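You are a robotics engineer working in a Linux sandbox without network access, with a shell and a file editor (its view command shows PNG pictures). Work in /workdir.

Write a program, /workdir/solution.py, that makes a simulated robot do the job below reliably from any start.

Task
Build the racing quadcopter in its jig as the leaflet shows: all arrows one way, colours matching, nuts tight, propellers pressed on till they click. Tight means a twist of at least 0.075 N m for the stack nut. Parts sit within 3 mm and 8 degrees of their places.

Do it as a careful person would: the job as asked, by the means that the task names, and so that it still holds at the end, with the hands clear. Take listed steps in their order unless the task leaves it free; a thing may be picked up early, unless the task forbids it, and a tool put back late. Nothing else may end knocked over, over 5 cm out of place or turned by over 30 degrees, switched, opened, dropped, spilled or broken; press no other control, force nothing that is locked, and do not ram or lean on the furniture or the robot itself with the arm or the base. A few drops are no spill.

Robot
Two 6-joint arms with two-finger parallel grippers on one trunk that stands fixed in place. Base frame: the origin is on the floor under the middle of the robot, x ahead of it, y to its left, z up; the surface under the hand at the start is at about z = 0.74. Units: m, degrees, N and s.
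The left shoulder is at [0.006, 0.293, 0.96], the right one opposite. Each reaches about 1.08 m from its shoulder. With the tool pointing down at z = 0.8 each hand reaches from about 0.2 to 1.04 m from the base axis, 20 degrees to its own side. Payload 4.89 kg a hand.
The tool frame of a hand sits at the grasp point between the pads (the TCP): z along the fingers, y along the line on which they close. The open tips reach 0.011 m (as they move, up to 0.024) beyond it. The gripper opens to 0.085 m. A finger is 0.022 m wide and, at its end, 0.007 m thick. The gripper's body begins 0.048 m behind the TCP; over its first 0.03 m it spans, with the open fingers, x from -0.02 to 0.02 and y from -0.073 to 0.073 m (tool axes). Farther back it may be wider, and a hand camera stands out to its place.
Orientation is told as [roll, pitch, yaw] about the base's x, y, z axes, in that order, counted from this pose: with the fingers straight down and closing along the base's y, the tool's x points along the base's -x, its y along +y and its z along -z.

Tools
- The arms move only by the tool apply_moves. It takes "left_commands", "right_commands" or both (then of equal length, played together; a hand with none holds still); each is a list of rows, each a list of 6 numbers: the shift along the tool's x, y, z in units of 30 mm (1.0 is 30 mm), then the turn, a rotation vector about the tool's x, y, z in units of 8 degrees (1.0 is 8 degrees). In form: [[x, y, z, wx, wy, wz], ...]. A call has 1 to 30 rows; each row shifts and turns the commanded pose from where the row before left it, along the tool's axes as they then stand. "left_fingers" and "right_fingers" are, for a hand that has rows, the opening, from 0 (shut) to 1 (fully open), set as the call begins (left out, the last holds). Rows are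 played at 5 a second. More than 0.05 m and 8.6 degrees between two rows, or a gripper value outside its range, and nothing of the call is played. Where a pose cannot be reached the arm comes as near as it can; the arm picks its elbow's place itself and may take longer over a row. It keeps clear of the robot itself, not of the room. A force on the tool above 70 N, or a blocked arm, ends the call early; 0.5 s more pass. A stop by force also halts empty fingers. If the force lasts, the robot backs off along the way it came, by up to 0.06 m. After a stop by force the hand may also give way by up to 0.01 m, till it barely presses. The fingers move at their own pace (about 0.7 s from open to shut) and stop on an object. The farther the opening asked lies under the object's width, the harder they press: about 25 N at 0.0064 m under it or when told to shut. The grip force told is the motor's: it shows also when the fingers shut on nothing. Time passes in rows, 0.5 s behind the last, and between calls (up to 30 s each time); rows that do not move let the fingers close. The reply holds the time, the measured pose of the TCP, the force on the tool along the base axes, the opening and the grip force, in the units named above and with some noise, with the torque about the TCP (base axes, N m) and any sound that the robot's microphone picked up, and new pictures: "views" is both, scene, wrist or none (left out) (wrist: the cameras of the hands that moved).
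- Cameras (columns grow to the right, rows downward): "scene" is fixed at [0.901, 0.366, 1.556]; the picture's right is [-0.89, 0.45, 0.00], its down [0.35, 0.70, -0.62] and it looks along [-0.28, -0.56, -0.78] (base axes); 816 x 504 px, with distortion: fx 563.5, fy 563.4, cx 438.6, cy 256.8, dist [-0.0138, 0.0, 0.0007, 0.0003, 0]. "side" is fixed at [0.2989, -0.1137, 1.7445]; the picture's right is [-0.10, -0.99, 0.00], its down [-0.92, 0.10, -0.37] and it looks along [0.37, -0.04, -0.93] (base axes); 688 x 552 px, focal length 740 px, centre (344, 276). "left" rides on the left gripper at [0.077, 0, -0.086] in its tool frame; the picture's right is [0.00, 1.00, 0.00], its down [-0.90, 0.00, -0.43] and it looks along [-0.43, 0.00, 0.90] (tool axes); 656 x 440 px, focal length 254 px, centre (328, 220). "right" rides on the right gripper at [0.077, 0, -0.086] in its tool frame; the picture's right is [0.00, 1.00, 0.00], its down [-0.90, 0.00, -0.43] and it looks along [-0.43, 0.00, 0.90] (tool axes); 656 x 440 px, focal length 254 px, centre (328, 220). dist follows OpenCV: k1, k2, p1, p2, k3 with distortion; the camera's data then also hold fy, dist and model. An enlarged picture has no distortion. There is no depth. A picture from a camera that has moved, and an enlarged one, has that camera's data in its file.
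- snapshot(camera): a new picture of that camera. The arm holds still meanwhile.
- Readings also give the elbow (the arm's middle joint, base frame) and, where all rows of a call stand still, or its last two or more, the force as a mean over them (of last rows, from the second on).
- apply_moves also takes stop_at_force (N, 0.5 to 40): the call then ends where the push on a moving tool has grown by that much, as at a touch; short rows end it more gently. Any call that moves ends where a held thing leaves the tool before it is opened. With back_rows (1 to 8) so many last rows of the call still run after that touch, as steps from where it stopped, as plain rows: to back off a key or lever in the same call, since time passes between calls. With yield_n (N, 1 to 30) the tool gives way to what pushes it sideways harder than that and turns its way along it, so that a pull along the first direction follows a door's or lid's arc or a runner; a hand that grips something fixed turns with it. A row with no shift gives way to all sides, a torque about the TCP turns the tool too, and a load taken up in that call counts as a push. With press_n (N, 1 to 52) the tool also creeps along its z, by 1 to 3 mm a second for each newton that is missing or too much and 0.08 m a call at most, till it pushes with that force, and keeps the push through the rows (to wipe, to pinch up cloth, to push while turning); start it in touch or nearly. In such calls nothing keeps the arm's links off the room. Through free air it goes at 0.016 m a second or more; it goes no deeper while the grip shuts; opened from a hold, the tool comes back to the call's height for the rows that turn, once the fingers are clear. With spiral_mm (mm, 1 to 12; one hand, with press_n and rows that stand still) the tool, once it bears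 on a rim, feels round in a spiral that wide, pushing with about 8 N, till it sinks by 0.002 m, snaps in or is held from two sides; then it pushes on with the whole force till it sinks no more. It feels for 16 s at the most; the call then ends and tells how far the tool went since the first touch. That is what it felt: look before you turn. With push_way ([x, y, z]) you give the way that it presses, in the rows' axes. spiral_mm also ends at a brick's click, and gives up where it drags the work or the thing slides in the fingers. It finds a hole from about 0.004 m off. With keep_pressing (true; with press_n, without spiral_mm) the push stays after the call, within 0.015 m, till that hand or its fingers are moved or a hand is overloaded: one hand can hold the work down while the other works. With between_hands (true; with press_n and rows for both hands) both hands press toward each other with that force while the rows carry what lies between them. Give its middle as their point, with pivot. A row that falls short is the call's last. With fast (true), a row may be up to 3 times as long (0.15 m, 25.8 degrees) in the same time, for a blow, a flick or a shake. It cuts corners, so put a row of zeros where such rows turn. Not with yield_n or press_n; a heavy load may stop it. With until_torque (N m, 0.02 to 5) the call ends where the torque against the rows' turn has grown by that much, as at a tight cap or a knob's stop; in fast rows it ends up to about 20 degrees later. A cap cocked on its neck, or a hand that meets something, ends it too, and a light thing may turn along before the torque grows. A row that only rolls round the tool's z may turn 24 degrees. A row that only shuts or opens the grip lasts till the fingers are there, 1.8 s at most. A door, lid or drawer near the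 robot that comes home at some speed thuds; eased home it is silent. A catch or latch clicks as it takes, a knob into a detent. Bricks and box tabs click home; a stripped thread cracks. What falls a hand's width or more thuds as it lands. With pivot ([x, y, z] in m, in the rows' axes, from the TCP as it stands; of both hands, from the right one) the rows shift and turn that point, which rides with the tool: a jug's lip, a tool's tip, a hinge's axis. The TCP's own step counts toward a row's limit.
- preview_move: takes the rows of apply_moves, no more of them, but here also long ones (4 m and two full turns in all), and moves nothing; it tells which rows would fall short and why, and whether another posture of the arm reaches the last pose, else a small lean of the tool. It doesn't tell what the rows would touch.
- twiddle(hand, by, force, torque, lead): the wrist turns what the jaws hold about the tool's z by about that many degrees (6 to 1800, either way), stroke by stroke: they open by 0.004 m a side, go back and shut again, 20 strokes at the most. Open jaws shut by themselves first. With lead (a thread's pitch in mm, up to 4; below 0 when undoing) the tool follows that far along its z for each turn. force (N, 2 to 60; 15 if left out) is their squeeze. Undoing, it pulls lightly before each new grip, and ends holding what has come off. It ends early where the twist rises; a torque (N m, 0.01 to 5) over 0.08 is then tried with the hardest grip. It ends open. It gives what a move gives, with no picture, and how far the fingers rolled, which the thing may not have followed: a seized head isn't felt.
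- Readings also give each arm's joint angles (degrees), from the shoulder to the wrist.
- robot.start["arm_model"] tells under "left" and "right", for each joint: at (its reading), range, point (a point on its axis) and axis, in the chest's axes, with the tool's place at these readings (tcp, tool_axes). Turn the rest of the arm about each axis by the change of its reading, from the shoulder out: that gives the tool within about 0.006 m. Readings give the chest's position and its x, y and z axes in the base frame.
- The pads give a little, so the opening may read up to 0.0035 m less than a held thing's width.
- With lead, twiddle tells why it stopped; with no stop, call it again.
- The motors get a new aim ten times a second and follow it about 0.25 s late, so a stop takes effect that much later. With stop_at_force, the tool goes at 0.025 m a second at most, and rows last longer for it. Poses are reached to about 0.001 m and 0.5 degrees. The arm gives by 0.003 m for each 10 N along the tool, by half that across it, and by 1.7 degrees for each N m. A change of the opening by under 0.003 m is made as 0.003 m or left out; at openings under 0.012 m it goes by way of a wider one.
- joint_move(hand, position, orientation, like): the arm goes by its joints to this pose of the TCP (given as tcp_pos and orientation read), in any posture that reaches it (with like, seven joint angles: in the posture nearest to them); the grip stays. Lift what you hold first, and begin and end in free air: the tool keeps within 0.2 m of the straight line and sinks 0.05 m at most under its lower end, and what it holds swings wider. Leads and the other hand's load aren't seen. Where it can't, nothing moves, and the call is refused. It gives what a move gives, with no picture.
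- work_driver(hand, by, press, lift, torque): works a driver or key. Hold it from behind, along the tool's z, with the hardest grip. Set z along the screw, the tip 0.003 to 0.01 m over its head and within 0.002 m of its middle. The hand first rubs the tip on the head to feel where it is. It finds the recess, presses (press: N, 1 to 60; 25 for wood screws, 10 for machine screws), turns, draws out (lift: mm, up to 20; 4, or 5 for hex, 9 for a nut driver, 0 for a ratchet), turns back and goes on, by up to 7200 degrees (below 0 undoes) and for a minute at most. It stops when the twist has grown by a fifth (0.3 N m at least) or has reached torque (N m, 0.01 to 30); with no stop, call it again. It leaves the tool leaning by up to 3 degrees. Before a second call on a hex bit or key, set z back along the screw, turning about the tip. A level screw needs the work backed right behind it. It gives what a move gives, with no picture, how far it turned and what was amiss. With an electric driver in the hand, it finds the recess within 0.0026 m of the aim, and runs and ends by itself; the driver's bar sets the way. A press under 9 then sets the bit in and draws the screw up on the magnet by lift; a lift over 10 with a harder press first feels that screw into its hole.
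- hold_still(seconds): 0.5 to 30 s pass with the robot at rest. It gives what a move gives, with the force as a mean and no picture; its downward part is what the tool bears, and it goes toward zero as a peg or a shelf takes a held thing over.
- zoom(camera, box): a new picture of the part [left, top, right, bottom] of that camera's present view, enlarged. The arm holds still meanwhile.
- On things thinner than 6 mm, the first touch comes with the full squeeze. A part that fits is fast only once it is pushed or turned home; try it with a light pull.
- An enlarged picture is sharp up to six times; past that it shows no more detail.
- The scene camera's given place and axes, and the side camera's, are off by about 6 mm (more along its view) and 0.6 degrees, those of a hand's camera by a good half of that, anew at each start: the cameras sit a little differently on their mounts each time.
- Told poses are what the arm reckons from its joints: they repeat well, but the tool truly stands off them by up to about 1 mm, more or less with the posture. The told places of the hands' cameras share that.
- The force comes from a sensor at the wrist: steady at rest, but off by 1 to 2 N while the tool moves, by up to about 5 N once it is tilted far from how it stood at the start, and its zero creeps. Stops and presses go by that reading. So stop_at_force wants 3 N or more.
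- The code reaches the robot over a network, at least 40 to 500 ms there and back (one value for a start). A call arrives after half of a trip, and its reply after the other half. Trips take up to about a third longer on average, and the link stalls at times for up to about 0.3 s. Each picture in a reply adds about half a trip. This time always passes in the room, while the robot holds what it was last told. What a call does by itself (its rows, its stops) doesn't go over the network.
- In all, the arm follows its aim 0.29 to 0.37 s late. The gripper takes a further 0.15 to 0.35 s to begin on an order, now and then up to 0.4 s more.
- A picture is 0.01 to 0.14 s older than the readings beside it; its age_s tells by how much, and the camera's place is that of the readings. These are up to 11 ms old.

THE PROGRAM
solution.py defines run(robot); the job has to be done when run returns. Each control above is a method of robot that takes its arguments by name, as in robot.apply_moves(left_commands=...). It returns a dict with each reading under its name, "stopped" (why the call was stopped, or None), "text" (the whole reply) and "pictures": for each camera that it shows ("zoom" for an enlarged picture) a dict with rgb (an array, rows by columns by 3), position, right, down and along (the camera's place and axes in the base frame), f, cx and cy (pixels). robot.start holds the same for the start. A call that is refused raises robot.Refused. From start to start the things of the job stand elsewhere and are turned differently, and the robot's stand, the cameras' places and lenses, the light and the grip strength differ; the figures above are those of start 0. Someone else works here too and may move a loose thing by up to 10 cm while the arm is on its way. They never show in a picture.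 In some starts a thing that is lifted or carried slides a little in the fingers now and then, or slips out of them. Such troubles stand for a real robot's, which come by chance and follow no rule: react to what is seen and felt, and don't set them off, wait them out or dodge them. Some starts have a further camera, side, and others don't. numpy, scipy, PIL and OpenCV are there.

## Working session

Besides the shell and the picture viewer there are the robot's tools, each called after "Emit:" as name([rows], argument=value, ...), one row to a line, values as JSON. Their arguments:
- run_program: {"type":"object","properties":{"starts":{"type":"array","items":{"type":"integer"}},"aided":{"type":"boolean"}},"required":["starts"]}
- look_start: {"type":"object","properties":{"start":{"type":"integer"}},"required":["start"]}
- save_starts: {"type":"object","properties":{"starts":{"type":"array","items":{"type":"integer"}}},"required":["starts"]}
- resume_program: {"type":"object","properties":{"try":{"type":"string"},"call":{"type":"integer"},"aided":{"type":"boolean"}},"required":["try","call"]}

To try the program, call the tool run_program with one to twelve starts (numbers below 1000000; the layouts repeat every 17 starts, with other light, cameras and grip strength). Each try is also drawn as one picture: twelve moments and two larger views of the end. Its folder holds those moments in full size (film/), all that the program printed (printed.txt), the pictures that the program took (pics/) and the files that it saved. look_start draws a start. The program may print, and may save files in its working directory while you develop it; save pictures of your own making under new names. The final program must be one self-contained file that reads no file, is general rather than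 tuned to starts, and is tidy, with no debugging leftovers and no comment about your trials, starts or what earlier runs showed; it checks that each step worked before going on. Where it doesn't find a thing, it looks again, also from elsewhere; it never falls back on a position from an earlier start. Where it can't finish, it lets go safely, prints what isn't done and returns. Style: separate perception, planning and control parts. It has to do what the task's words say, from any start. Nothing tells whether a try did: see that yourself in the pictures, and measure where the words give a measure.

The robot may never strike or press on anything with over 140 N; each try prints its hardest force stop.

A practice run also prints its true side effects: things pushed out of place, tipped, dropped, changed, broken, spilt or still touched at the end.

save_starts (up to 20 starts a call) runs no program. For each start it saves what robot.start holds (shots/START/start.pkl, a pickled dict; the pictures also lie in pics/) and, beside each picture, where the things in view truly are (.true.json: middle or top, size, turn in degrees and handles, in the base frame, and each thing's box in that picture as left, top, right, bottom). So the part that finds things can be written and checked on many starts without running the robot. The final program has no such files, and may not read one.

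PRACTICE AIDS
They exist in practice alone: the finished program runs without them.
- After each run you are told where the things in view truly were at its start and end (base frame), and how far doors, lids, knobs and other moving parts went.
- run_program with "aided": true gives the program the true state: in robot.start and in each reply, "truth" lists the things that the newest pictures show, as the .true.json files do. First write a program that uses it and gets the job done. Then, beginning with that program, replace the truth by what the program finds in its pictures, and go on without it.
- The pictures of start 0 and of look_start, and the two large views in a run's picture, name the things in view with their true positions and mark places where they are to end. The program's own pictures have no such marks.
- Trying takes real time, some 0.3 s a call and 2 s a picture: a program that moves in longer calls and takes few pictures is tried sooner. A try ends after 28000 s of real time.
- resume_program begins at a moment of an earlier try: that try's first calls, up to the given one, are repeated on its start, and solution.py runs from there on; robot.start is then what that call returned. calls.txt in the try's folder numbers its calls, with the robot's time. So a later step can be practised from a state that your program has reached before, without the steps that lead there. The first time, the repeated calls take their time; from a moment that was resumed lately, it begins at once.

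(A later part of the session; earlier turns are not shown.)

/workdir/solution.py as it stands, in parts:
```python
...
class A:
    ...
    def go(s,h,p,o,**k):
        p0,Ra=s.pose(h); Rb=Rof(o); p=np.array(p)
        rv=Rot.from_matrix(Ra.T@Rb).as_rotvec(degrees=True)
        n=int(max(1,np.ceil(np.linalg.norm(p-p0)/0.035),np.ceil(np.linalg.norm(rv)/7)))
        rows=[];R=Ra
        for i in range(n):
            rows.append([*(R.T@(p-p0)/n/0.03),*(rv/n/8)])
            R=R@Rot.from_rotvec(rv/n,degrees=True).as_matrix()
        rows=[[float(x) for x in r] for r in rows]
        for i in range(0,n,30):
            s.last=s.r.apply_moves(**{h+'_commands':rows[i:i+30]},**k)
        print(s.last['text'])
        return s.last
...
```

View /workdir/runs/002_start0/pics/001_zoom.png

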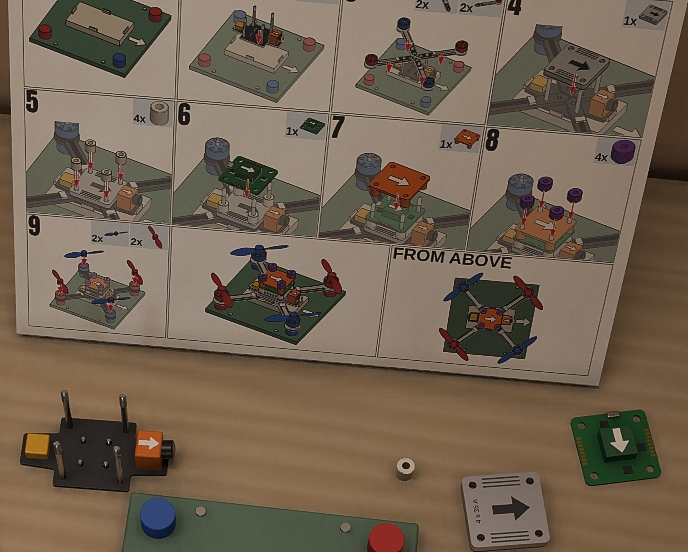

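View /workdir/runs/002_start0/pics/006_right.png

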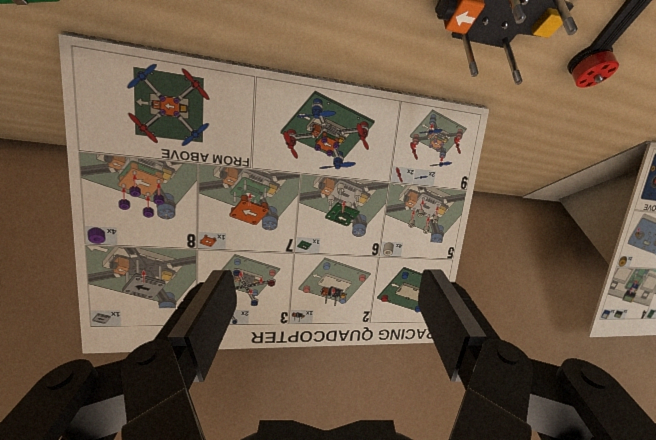

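View /workdir/runs/002_start0/pics/005_zoom.png

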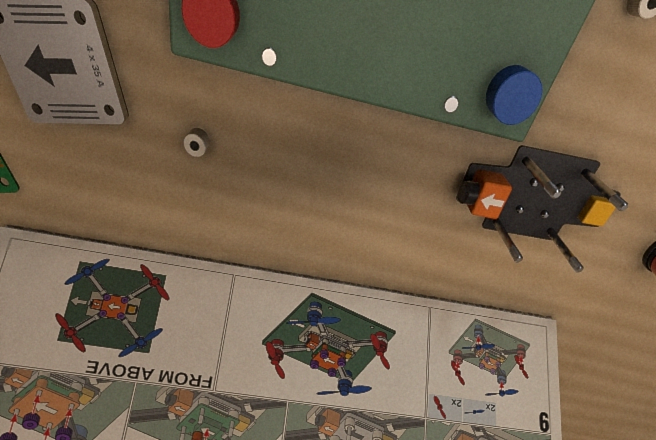

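View /workdir/runs/002_start0/film.png

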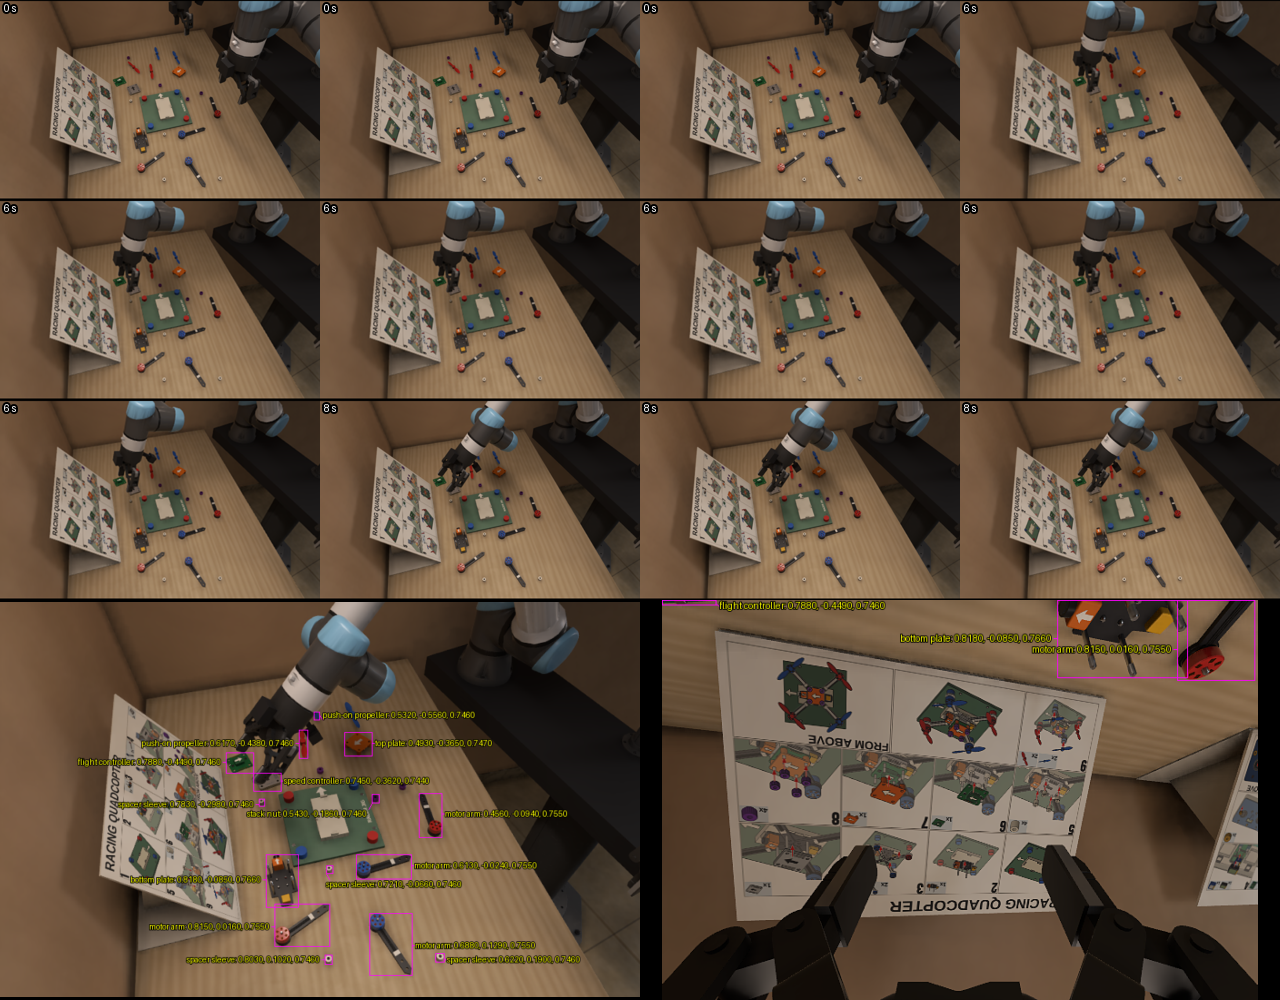

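```bash
cd /workdir; python3 - <<'E'
s=open('solution.py').read()
s=s[:s.index('def run')].replace("print(s.last['text'])","pass")
s+='''
def proj(pic,P):
    d=np.array(P)-pic['position']; z=d@pic['along']
    return np.array([pic['cx']+pic['f']*(d@pic['right'])/z, pic['cy']+pic['f']*(d@pic['down'])/z])
def zoomat(robot,cam,u,v,k=6):
    w=656/k/2;h=440/k/2
    u=np.clip(u,w,656-w);v=np.clip(v,h,440-h)
    return robot.zoom(camera=cam,box=[float(u-w),float(v-h),float(u+w),float(v+h)])
def run(robot):
    a=A(robot)
    a.go('left',[0.5,0.35,1.1],[0,0,0])
    a.go('right',[0.80,-0.22,0.96],[0,-45,0],views='wrist',right_fingers=0)
    ims=[]
    for u,v in [(410,285),(335,290),(250,285),(145,290),(420,212),(340,208),(250,203),(140,198),(435,148),(325,130),(165,110)]:
        r=zoomat(robot,'right',u,v,4.5); ims.append(r['pictures']['zoom']['rgb'][::-1,::-1])
    ims.append(ims[0]*0)
    for k in range(2):
        cv2.imwrite(f'leaf{k}.png',np.vstack([np.hstack(ims[k*6+i:k*6+i+2]) for i in (0,2,4)])[:,:,::-1])
    a.go('right',[0.70,-0.22,0.96],[0,0,0],right_fingers=1)
    ims=[]
    for P in [(0.818,-0.085,.76),(0.613,-0.024,.75),(0.745,-0.362,.745),(0.788,-0.449,.745),(0.493,-0.365,.745),(0.617,-0.438,.745),(0.783,-0.298,.745),(0.543,-0.186,.745),(0.675,-0.195,.75)]:
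        big=P[2]>0.7455
        r=a.go('right',[P[0]-0.0,P[1],0.86 if big else 0.82],[0,0,0],views='wrist')
        u,v=proj(r['pictures']['right'],P)
        r=zoomat(robot,'right',u,v,2.3 if big else 3.5); ims.append(r['pictures']['zoom']['rgb'])
        a.go('right',[P[0]-0.0,P[1],0.9],[0,0,0])
    cv2.imwrite(f'parts.png',np.vstack([np.hstack(ims[i:i+3]) for i in (0,3,6)])[:,:,::-1])
'''
open('solution.py','w').write(s)
E
```

```text
(no output)
```

Emit:
run_program(starts=[0])

```text
start 0: the program ran to its end; ended at 43 s after 41 calls; force stops 0; side effects: none; picture: runs/003_start0/film.png
truly, at the start (base frame, m): bottom plate middle [0.818, -0.085, 0.766], turned -101.0 degrees; motor arm middle [0.456, -0.094, 0.755], turned 73.0 degrees; spacer sleeve middle [0.622, 0.19, 0.746], turned -41.0 degrees; motor arm middle [0.688, 0.129, 0.755], turned -86.0 degrees; spacer sleeve middle [0.783, -0.298, 0.746], turned 159.0 degrees; motor arm middle [0.815, 0.016, 0.755], turned 11.0 degrees; spacer sleeve middle [0.721, -0.066, 0.746], turned -89.0 degrees; motor arm middle [0.613, -0.024, 0.755], turned -8.0 degrees; spacer sleeve middle [0.803, 0.102, 0.746], turned -28.0 degrees; speed controller middle [0.745, -0.362, 0.744], turned -91.0 degrees; flight controller middle [0.788, -0.449, 0.746], turned -178.0 degrees; top plate middle [0.493, -0.365, 0.747], turned 21.0 degrees; push-on propeller middle [0.617, -0.438, 0.746], turned 162.0 degrees; stack nut middle [0.688, -0.591, 0.746], turned -9.0 degrees; push-on propeller middle [0.532, -0.556, 0.746], turned 167.0 degrees; stack nut middle [0.543, -0.186, 0.746], turned -10.0 degrees
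truly, at the end (base frame, m): bottom plate middle [0.818, -0.085, 0.766], turned -101.0 degrees; motor arm middle [0.456, -0.094, 0.755], turned 73.0 degrees; spacer sleeve middle [0.622, 0.19, 0.746], turned -41.0 degrees; motor arm middle [0.688, 0.129, 0.755], turned -86.0 degrees; spacer sleeve middle [0.783, -0.298, 0.746], turned 159.0 degrees; motor arm middle [0.815, 0.016, 0.755], turned 11.0 degrees; spacer sleeve middle [0.721, -0.066, 0.746], turned -89.0 degrees; motor arm middle [0.613, -0.024, 0.755], turned -8.0 degrees; spacer sleeve middle [0.803, 0.102, 0.746], turned -28.0 degrees; speed controller middle [0.745, -0.362, 0.744], turned -91.0 degrees; flight controller middle [0.788, -0.449, 0.746], turned -178.0 degrees; top plate middle [0.493, -0.365, 0.747], turned 21.0 degrees; push-on propeller middle [0.617, -0.438, 0.746], turned 162.0 degrees; stack nut middle [0.688, -0.591, 0.746], turned -9.0 degrees; stack nut middle [0.543, -0.186, 0.746], turned -10.0 degrees; push-on propeller middle [0.688, -0.509, 0.746], turned 11.0 degrees
```

```bash
cd /workdir; ls runs/003_start0
```

```text
calls.txt
film
film.png
leaf0.png
leaf1.png
parts.png
pics
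printed.txt
solution.py
```

View /workdir/runs/003_start0/leaf0.png

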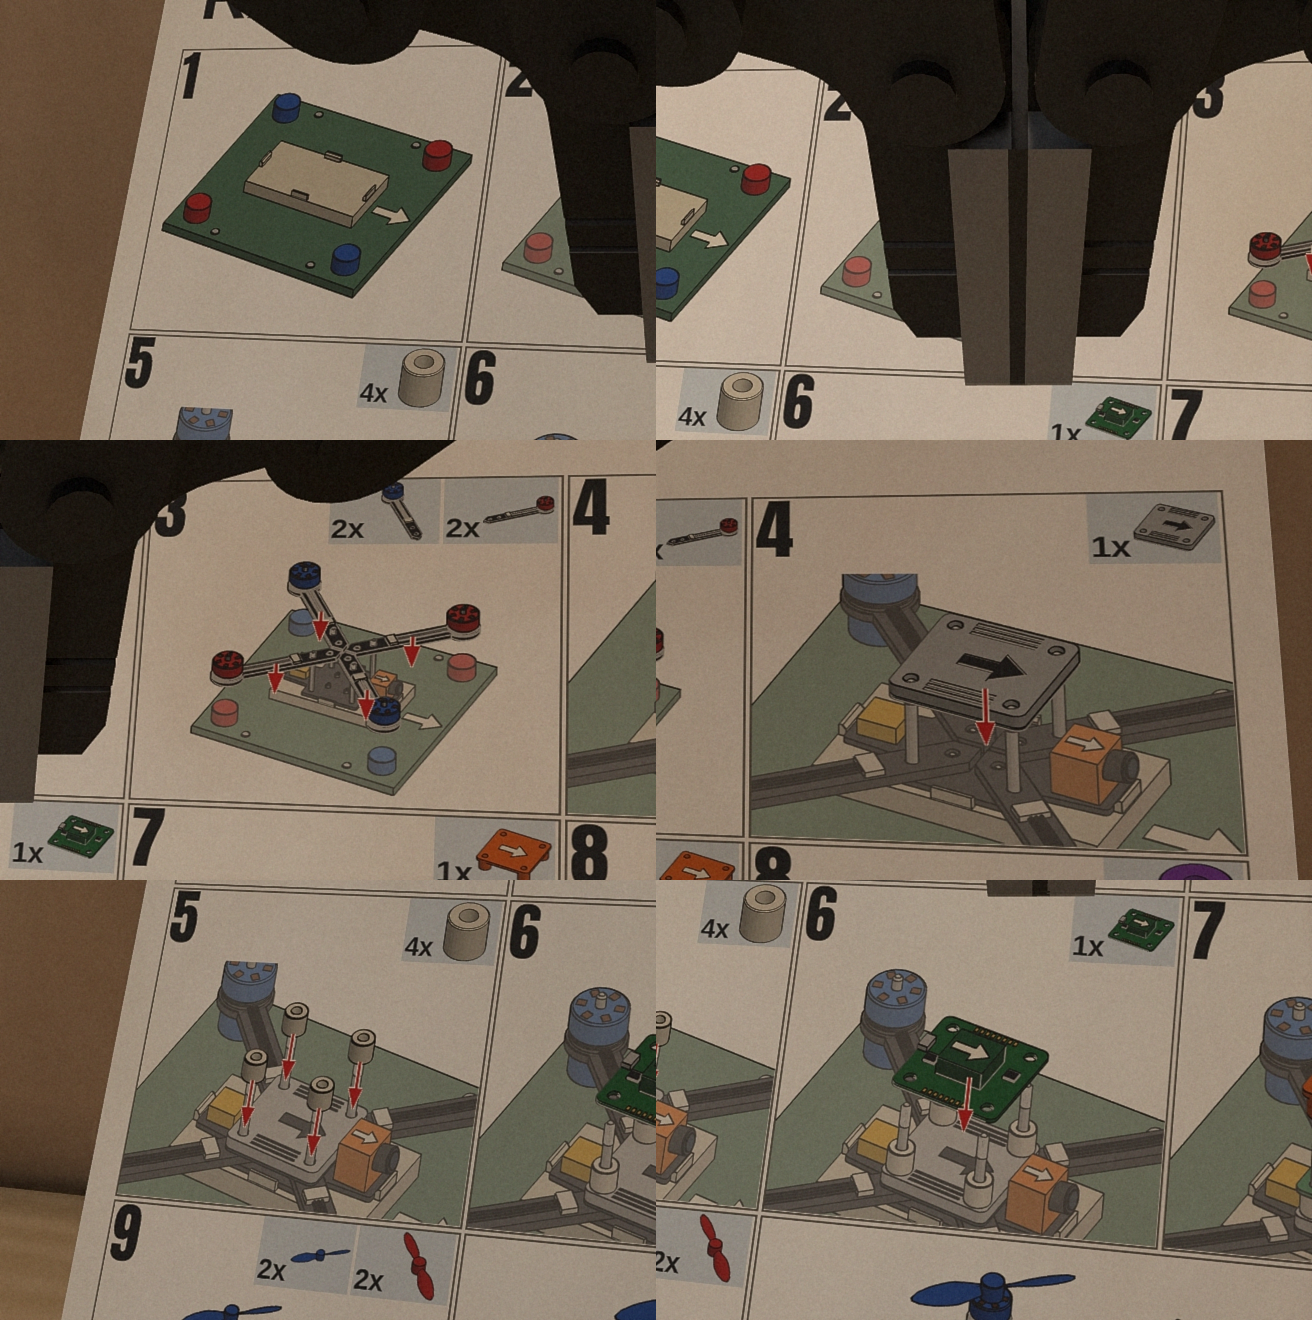

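View /workdir/runs/003_start0/leaf1.png

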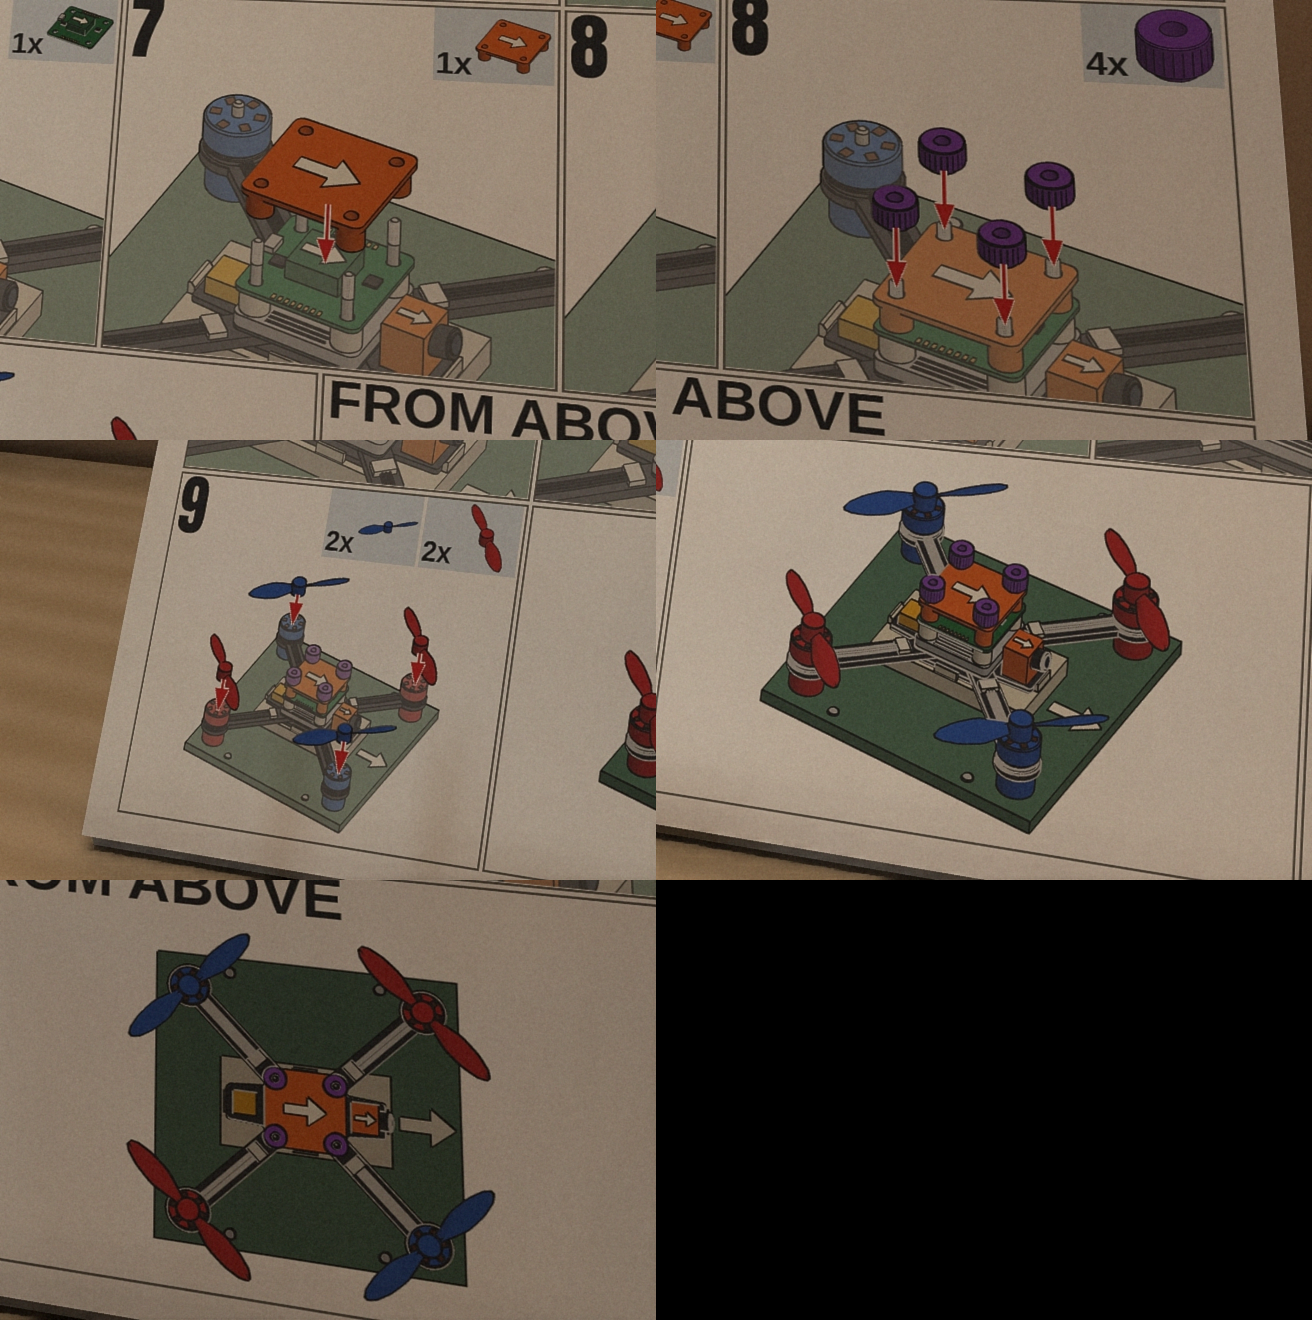

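View /workdir/runs/003_start0/parts.png

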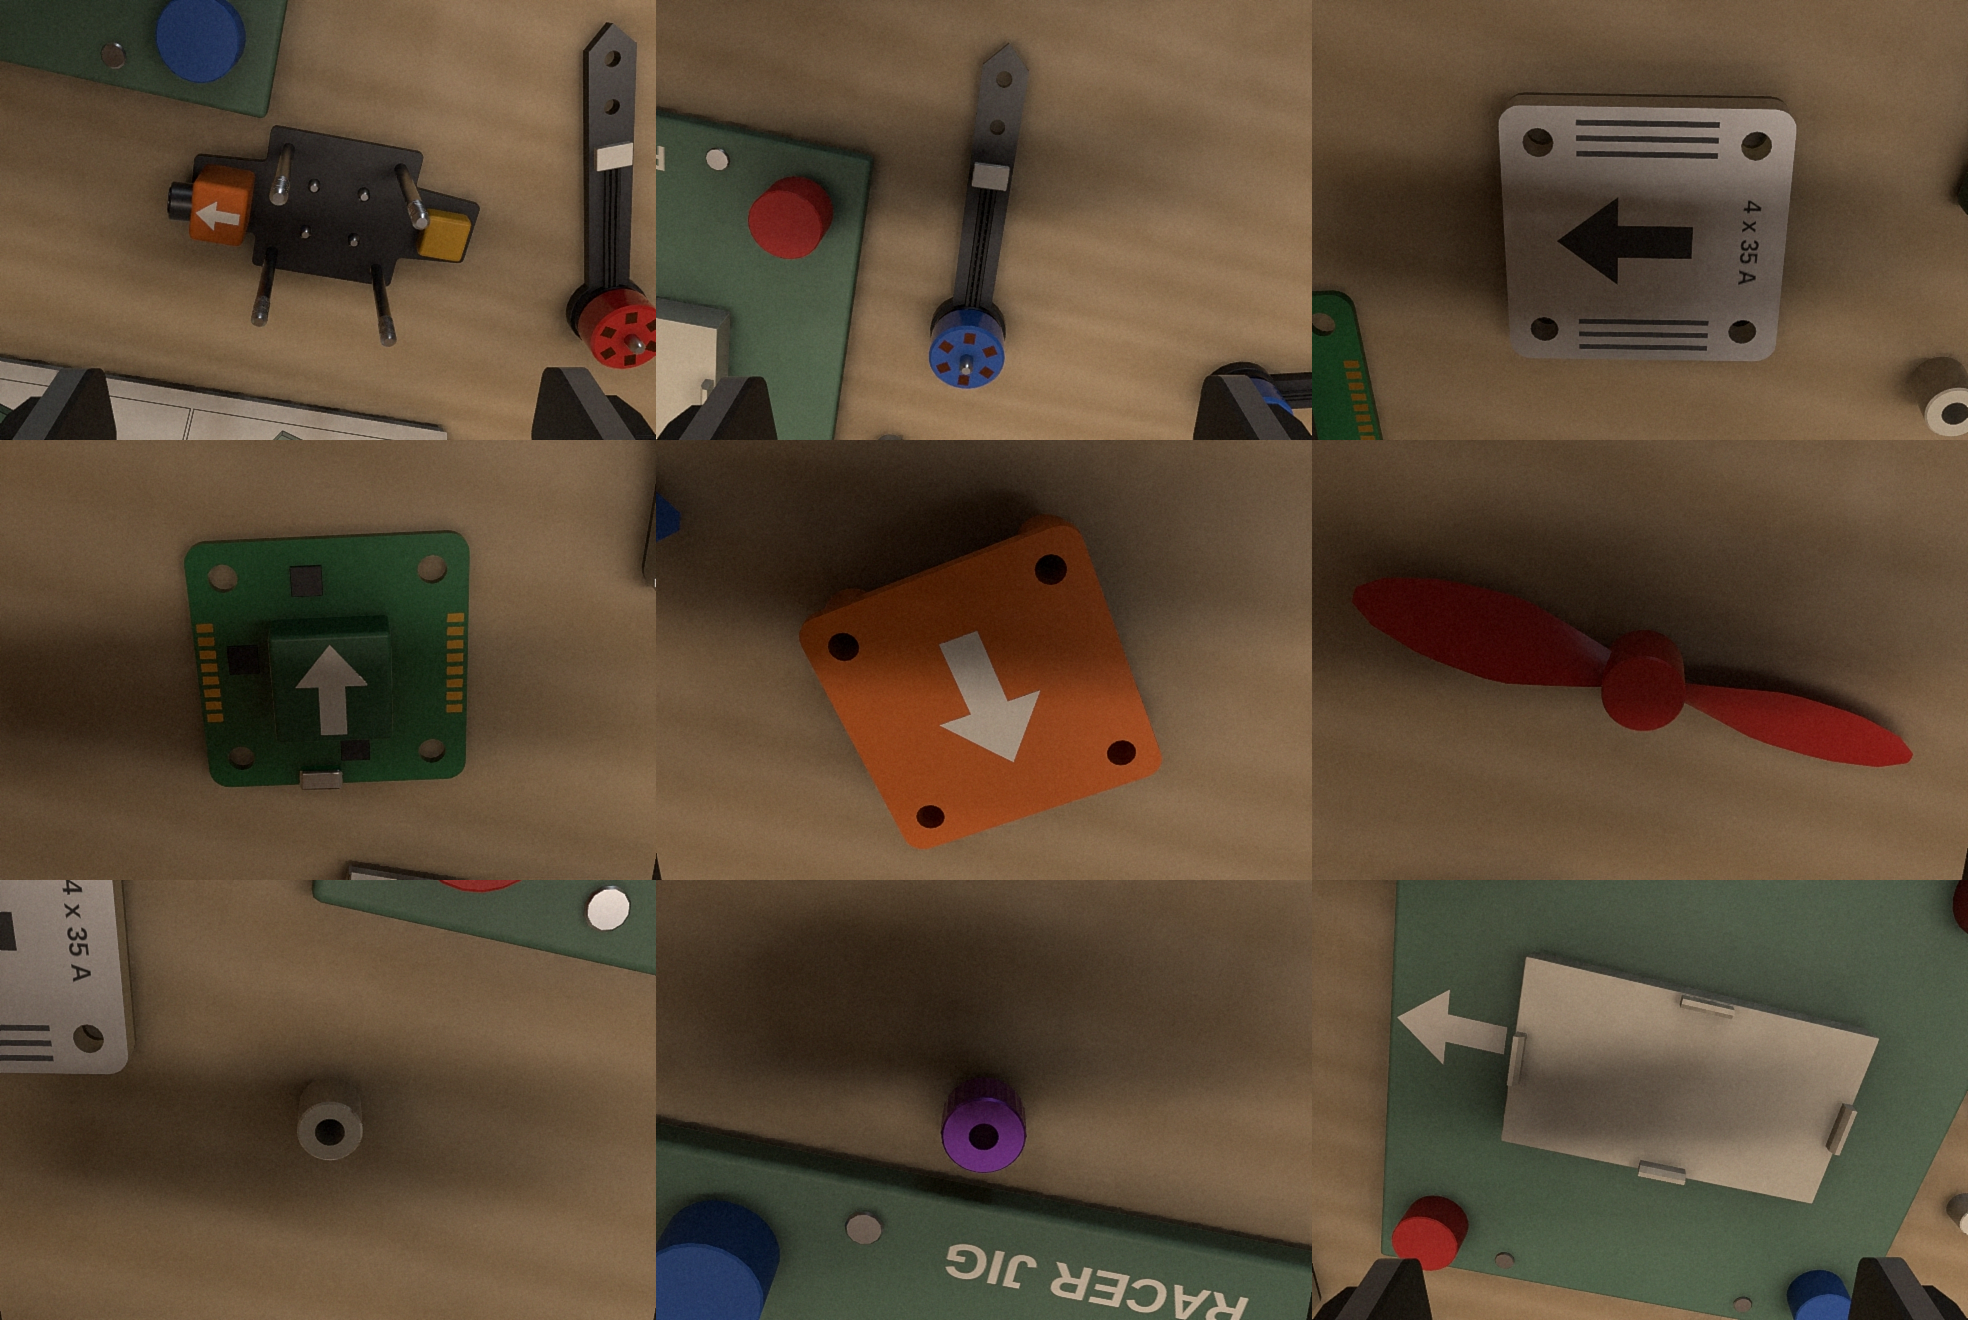

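```bash
cd /workdir; cat > /tmp/a.py <<'E'
import json,glob,pickle,collections
import numpy as np, cv2
al=collections.defaultdict(list)
for s in range(17):
    th={}
    for f in glob.glob(f'shots/{s}/pics/*.true.json'):
        for t in json.load(open(f))['things']:
            th[(t['name'],tuple(t['centre']))]=t
    for (n,c),t in th.items(): al[n].append(list(c)+[t['yaw'],t['tilt']]+t['size'])
    print(s,len(th),dict(collections.Counter(n[:8] for n,c in th)))
for n,v in al.items():
    v=np.array(v); print(n,len(v),v.min(0),v.max(0))
E
python3 /tmp/a.py
cat > /tmp/b.py <<'E'
import pickle,numpy as np,cv2
def ortho(p,x0,x1,y0,y1,res,z=0.74):
    xs=np.arange(x1,x0,-res); ys=np.arange(y1,y0,-res)
    X,Y=np.meshgrid(xs,ys,indexing='ij')
    d=np.stack([X,Y,X*0+z],-1)-p['position']
    w=d@p['along']
    u=p['cx']+p['f']*(d@p['right'])/w; v=p['cy']+p['f']*(d@p['down'])/w
    return cv2.remap(p['rgb'],u.astype('f4'),v.astype('f4'),cv2.INTER_LINEAR)
ims=[]
for s in range(17):
    d=pickle.load(open(f'/workdir/shots/{s}/start.pkl','rb'))
    im=ortho(d['pictures']['side'],0.3,1.0,-0.75,0.55,0.002).copy()
    cv2.putText(im,str(s),(5,25),0,0.8,(255,255,255),2)
    ims.append(im)
ims.append(ims[0]*0)
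cv2.imwrite('/tmp/m.png',np.vstack([np.hstack(ims[i:i+3]) for i in range(0,18,3)])[:,:,::-1])
E
python3 /tmp/b.py
```

```text
0 16 {'bottom p': 1, 'motor ar': 4, 'spacer s': 4, 'speed co': 1, 'flight c': 1, 'top plat': 1, 'push-on ': 2, 'stack nu': 2}
1 16 {'bottom p': 1, 'motor ar': 4, 'spacer s': 4, 'speed co': 1, 'flight c': 1, 'top plat': 1, 'push-on ': 2, 'stack nu': 2}
2 16 {'bottom p': 1, 'motor ar': 4, 'spacer s': 4, 'speed co': 1, 'flight c': 1, 'top plat': 1, 'push-on ': 2, 'stack nu': 2}
3 16 {'bottom p': 1, 'motor ar': 4, 'spacer s': 4, 'speed co': 1, 'flight c': 1, 'top plat': 1, 'push-on ': 2, 'stack nu': 2}
4 16 {'bottom p': 1, 'motor ar': 4, 'spacer s': 4, 'speed co': 1, 'flight c': 1, 'top plat': 1, 'push-on ': 2, 'stack nu': 2}
5 16 {'bottom p': 1, 'motor ar': 4, 'spacer s': 4, 'speed co': 1, 'flight c': 1, 'top plat': 1, 'push-on ': 2, 'stack nu': 2}
6 16 {'bottom p': 1, 'motor ar': 4, 'spacer s': 4, 'speed co': 1, 'flight c': 1, 'top plat': 1, 'push-on ': 2, 'stack nu': 2}
7 16 {'bottom p': 1, 'motor ar': 4, 'spacer s': 4, 'speed co': 1, 'flight c': 1, 'top plat': 1, 'push-on ': 2, 'stack nu': 2}
8 16 {'bottom p': 1, 'motor ar': 4, 'spacer s': 4, 'speed co': 1, 'flight c': 1, 'top plat': 1, 'push-on ': 2, 'stack nu': 2}
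9 16 {'bottom p': 1, 'motor ar': 4, 'spacer s': 4, 'speed co': 1, 'flight c': 1, 'top plat': 1, 'push-on ': 2, 'stack nu': 2}
10 16 {'bottom p': 1, 'motor ar': 4, 'spacer s': 4, 'speed co': 1, 'flight c': 1, 'top plat': 1, 'push-on ': 2, 'stack nu': 2}
11 16 {'bottom p': 1, 'motor ar': 4, 'spacer s': 4, 'speed co': 1, 'flight c': 1, 'top plat': 1, 'push-on ': 2, 'stack nu': 2}
12 16 {'bottom p': 1, 'motor ar': 4, 'spacer s': 4, 'speed co': 1, 'flight c': 1, 'top plat': 1, 'push-on ': 2, 'stack nu': 2}
13 16 {'bottom p': 1, 'motor ar': 4, 'spacer s': 4, 'speed co': 1, 'flight c': 1, 'top plat': 1, 'push-on ': 2, 'stack nu': 2}
14 16 {'bottom p': 1, 'motor ar': 4, 'spacer s': 4, 'speed co': 1, 'flight c': 1, 'top plat': 1, 'push-on ': 2, 'stack nu': 2}
15 16 {'bottom p': 1, 'motor ar': 4, 'spacer s': 4, 'speed co': 1, 'flight c': 1, 'top plat': 1, 'push-on ': 2, 'stack nu': 2}
16 16 {'bottom p': 1, 'motor ar': 4, 'spacer s': 4, 'speed co': 1, 'flight c': 1, 'top plat': 1, 'push-on ': 2, 'stack nu': 2}
bottom plate 17 [ 6.00e-01 -2.23e-01  7.66e-01 -1.17e+02  0.00e+00  1.09e-01  5.40e-02
  5.30e-02] [0.907 0.028 0.766 1.    0.    0.109 0.054 0.053]
motor arm 68 [ 4.41e-01 -1.11e-01  7.55e-01 -1.79e+02  0.00e+00  1.23e-01  3.00e-02
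  3.00e-02] [1.009e+00 2.890e-01 7.550e-01 1.790e+02 0.000e+00 1.230e-01 3.000e-02
 3.000e-02]
spacer sleeve 68 [ 4.56e-01 -4.12e-01  7.46e-01 -1.77e+02  0.00e+00  1.20e-02  1.20e-02
  1.20e-02] [9.69e-01 2.42e-01 7.46e-01 1.79e+02 0.00e+00 1.20e-02 1.20e-02 1.20e-02]
speed controller 17 [ 6.15e-01 -5.85e-01  7.44e-01 -1.22e+02  0.00e+00  5.40e-02  5.40e-02
  8.00e-03] [ 9.44e-01 -3.70e-02  7.44e-01  1.64e+02  0.00e+00  5.40e-02  5.40e-02
  8.00e-03]
flight controller 17 [ 5.73e-01 -4.49e-01  7.46e-01 -1.78e+02  0.00e+00  5.40e-02  5.40e-02
  1.20e-02] [ 8.54e-01 -3.80e-02  7.46e-01  1.09e+02  0.00e+00  5.40e-02  5.40e-02
  1.20e-02]
top plate 17 [ 3.77e-01 -6.31e-01  7.47e-01 -1.79e+02  0.00e+00  5.40e-02  5.40e-02
  1.50e-02] [ 8.82e-01 -3.14e-01  7.47e-01  1.15e+02  0.00e+00  5.40e-02  5.40e-02
  1.50e-02]
push-on propeller 34 [ 3.63e-01 -6.34e-01  7.46e-01 -1.76e+02  0.00e+00  1.60e-02  1.14e-01
  1.30e-02] [ 8.10e-01 -1.66e-01  7.46e-01  1.76e+02  0.00e+00  1.60e-02  1.14e-01
  1.30e-02]
stack nut 34 [ 3.81e-01 -5.91e-01  7.46e-01 -1.69e+02  0.00e+00  1.60e-02  1.60e-02
  1.30e-02] [ 8.53e-01 -1.30e-02  7.46e-01  1.78e+02  0.00e+00  1.60e-02  1.60e-02
  1.30e-02]
```

View /tmp/m.png

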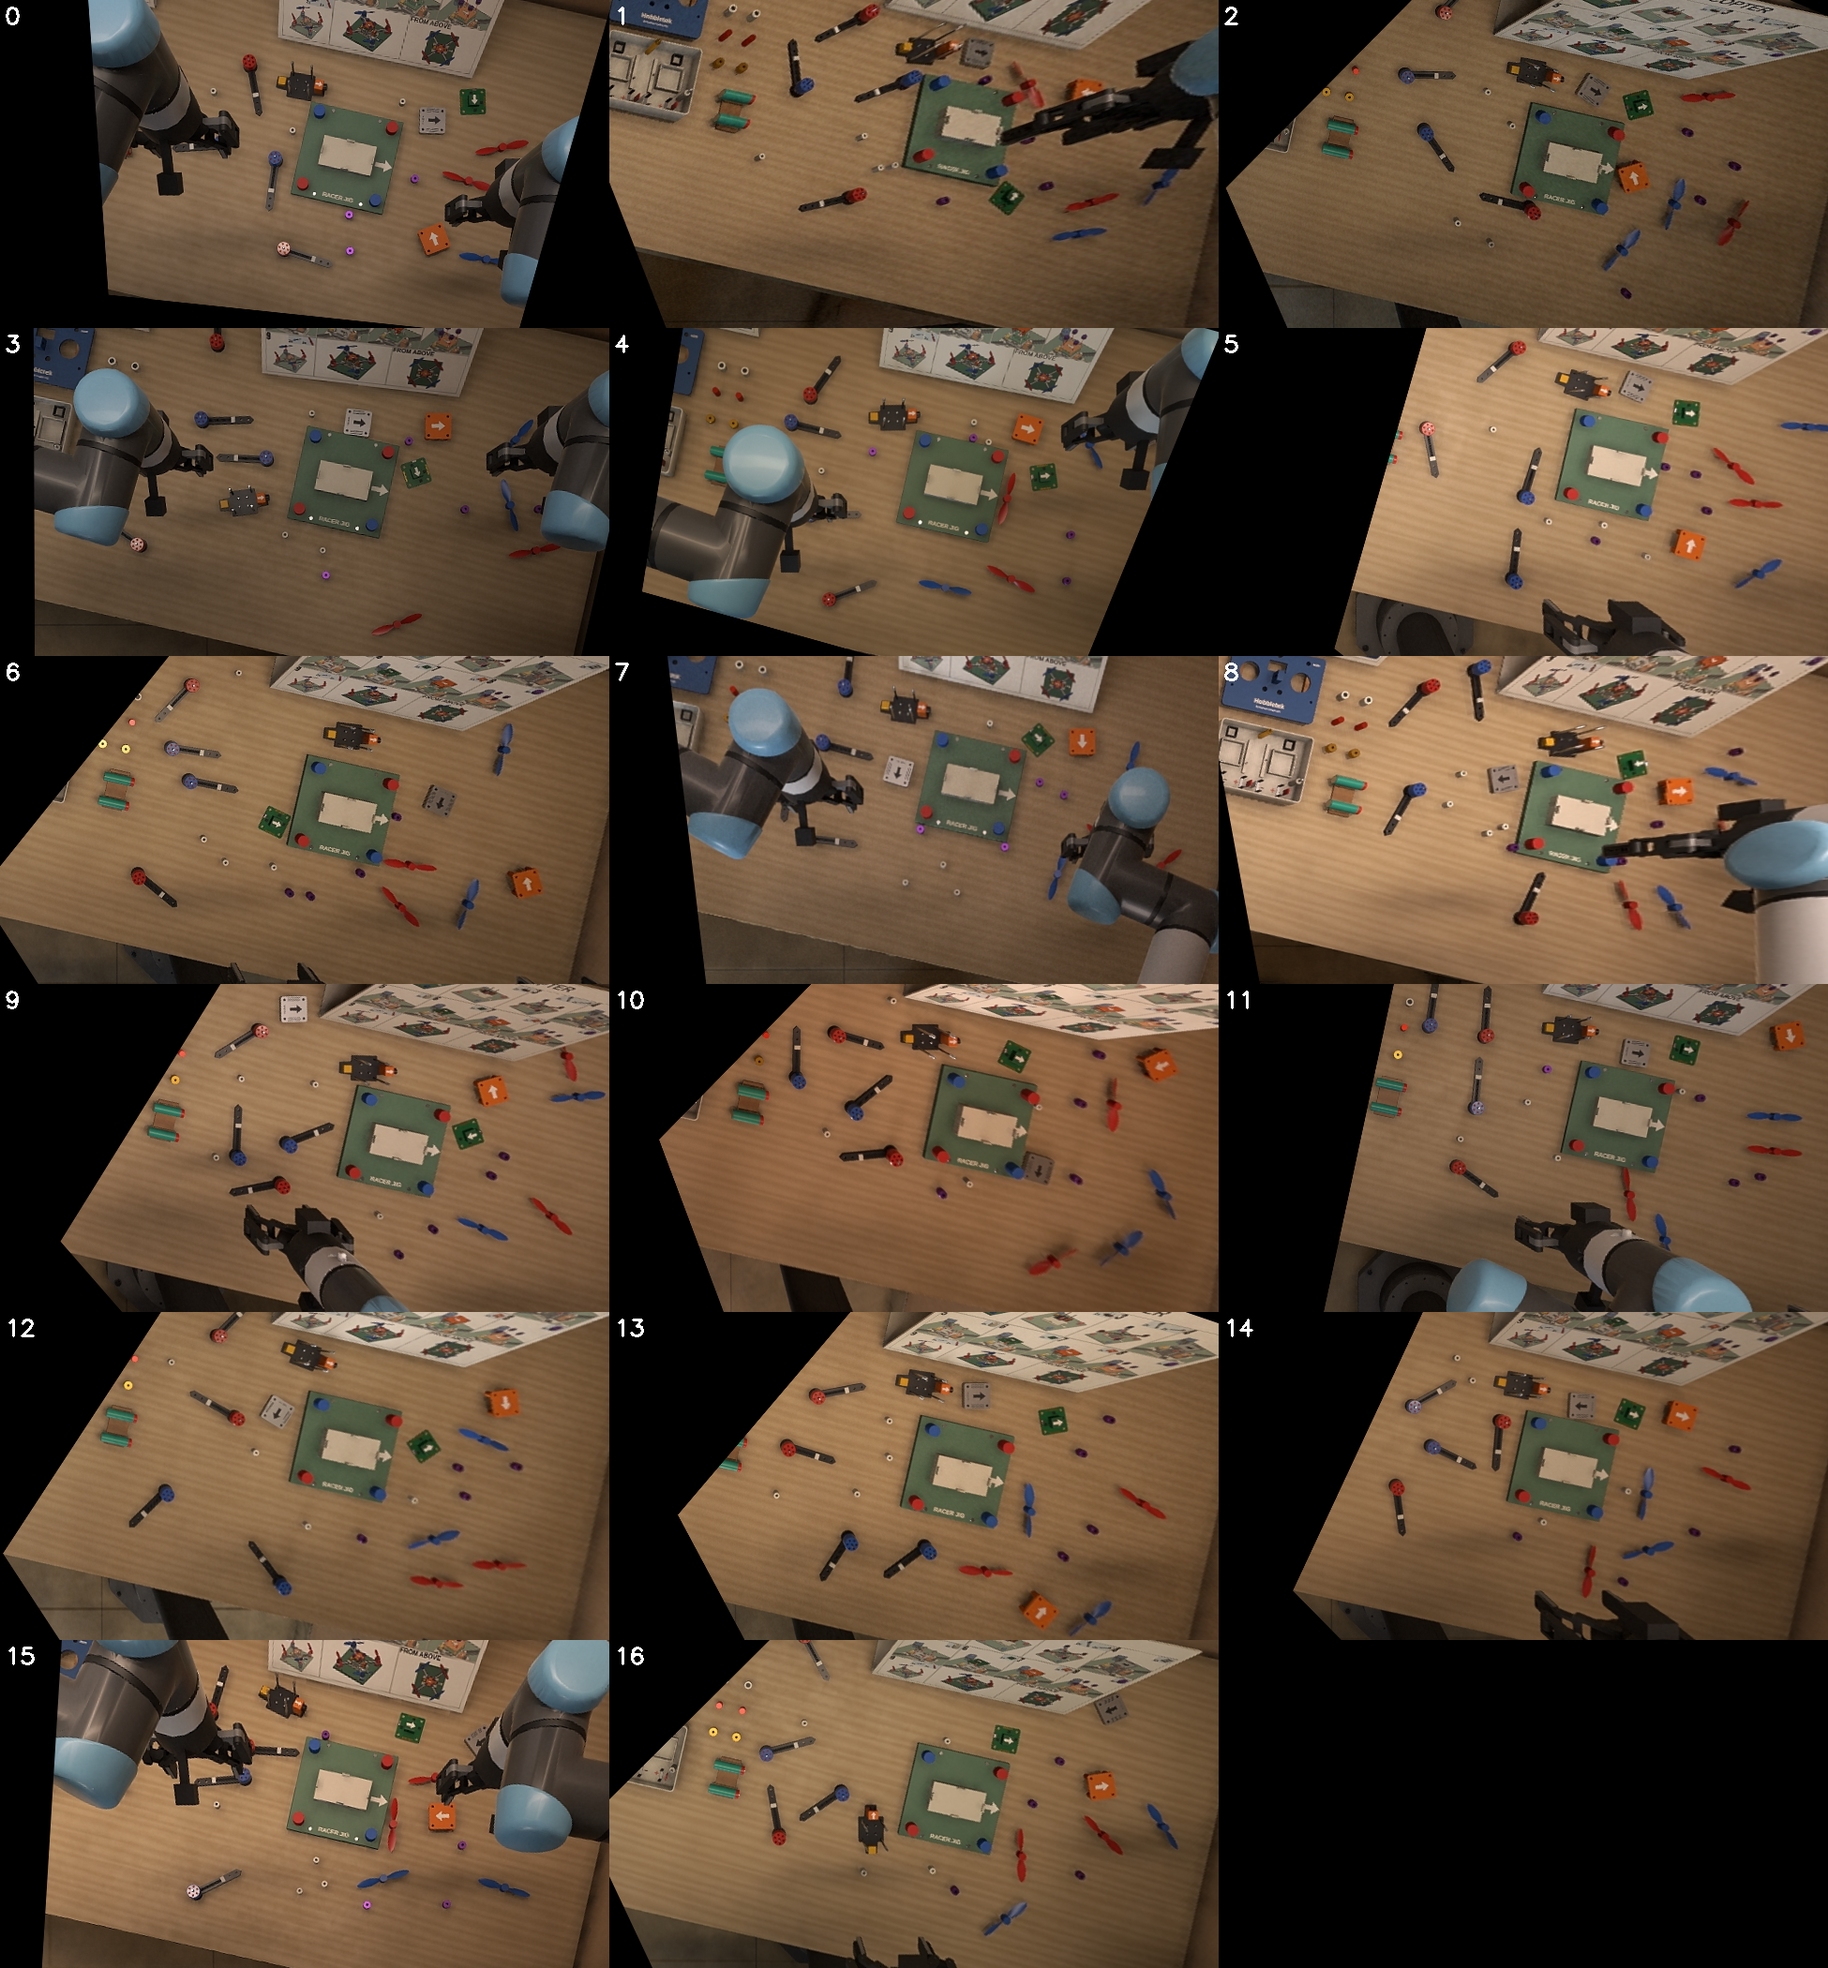

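```bash
cd /workdir; cat > dev/exp_base.py <<'E'
import numpy as np, cv2, pickle, time
from scipy.spatial.transform import Rotation as Rot
R0=np.diag([-1.,1,-1])
def Rof(o): return Rot.from_euler('xyz',o,degrees=True).as_matrix()@R0
class A:
    def __init__(s,robot):
        s.r=robot; s.last=robot.start; s.cmd={h:s.pose(h) for h in('left','right')}; s.log=[]
    def pose(s,h): return np.array(s.last[h+'_tcp_pos']),Rof(s.last[h+'_orientation'])
    def go(s,h,p,o,step=0.035,still=0,**k):
        p0,Ra=s.cmd[h]; Rb=Rof(o); p=np.array(p,float)
        rv=Rot.from_matrix(Ra.T@Rb).as_rotvec(degrees=True)
        n=int(max(1,np.ceil(np.linalg.norm(p-p0)/step),np.ceil(np.linalg.norm(rv)/8)))
        rows=[];R=Ra
        for i in range(n):
            rows.append([*(R.T@(p-p0)/n/0.03),*(rv/n/8)])
            R=R@Rot.from_rotvec(rv/n,degrees=True).as_matrix()
        rows=[[float(x) for x in r] for r in rows]+[[0]*6]*still
        for i in range(0,len(rows),30):
            s.last=s.r.apply_moves(**{h+'_commands':rows[i:i+30]},**k)
        s.cmd[h]=(p,Rb)
        s.show(h)
        return s.last
    def show(s,h,tag=''):
        l=s.last
        print(tag,l['time'],np.round(s.cmd[h][0],4),l[h+'_tcp_pos'],l[h+'_orientation'],l[h+'_contact_force'],l[h+'_grip_width'],l[h+'_grasp_force'],l['stopped'])
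    def zoom(s,h,P,half,tag):
        p,R=s.pose(h)
        c=p+R@np.array([0.077,0,-0.086]); d=R.T@(np.array(P)-c)
        z=d@np.array([-0.4313,0,0.9022]); u=328+253.8*d[1]/z; v=220+253.8*(d@np.array([-0.9022,0,-0.4313]))/z
        k=float(np.clip(220/(253.8*half/z),1,6))
        w=656/k/2;hh=440/k/2
        u=np.clip(u,w,656-w);v=np.clip(v,hh,440-hh)
        r=s.r.zoom(camera=h,box=[float(u-w),float(v-hh),float(u+w),float(v+hh)])
        s.log.append(dict(tag=tag,pic=r['pictures']['zoom'],read={k:v for k,v in s.last.items() if k not in('pictures','arm_model')},keys=list(r.keys())))
        return r
    def save(s): pickle.dump(s.log,open('log.pkl','wb'))
E
cat dev/exp_base.py - > solution.py <<'E'
def run(robot):
    a=A(robot); t0=time.time()
    a.go('left',[0.5,0.35,1.1],[0,0,0])
    J=np.array([0.675,-0.195,0.755])
    a.go('right',[0.66,-0.2,0.9],[0,0,0])
    for i in range(3):
        a.last=robot.hold_still(seconds=0.5); a.show('right','hold')
    for d in [0.0002,0.0002,0.0002,0.0002,-0.0004,-0.0004]:
        a.go('right',a.cmd['right'][0]+[d,0,0],[0,0,0])
    print('real',time.time()-t0)
    for yaw in (0,-80,-160,-80,0,80,150):
        for z,pit in ((0.93,0),(0.85,0),(0.86,-25)):
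            c,s=np.cos(np.radians(yaw)),np.sin(np.radians(yaw))
            a.go('right',[J[0],J[1],z],[0,pit,yaw],still=2)
            a.zoom('right',J,0.12 if z>0.9 else 0.07,'jig')
    print('real',time.time()-t0)
    a.go('right',[0.66,-0.2,0.9],[0,0,0])
    for tag,P,half in [('base',(0.818,-0.085,.76),.06),('arm',(0.613,-0.024,.75),0.07),('esc',(0.745,-0.362,.745),.04),('fc',(0.788,-0.449,.745),.04),('top',(0.493,-0.365,.745),.04),('prop',(0.617,-0.438,.745),.05),('sleeve',(0.783,-0.298,.745),.015),('nut',(0.543,-0.186,.745),.015)]:
        for yaw,z,pit in ((0,0.84,0),(70,0.84,0),(-70,0.84,0),(-5,0.83,-45)):
            a.go('right',[P[0],P[1],z],[0,pit,yaw],still=2)
            a.zoom('right',P,half,tag)
        a.go('right',[P[0],P[1],0.88],[0,0,0])
    print('real',time.time()-t0)
    print(a.log[0]['keys'])
    a.save()
E
```

```text
(no output)
```

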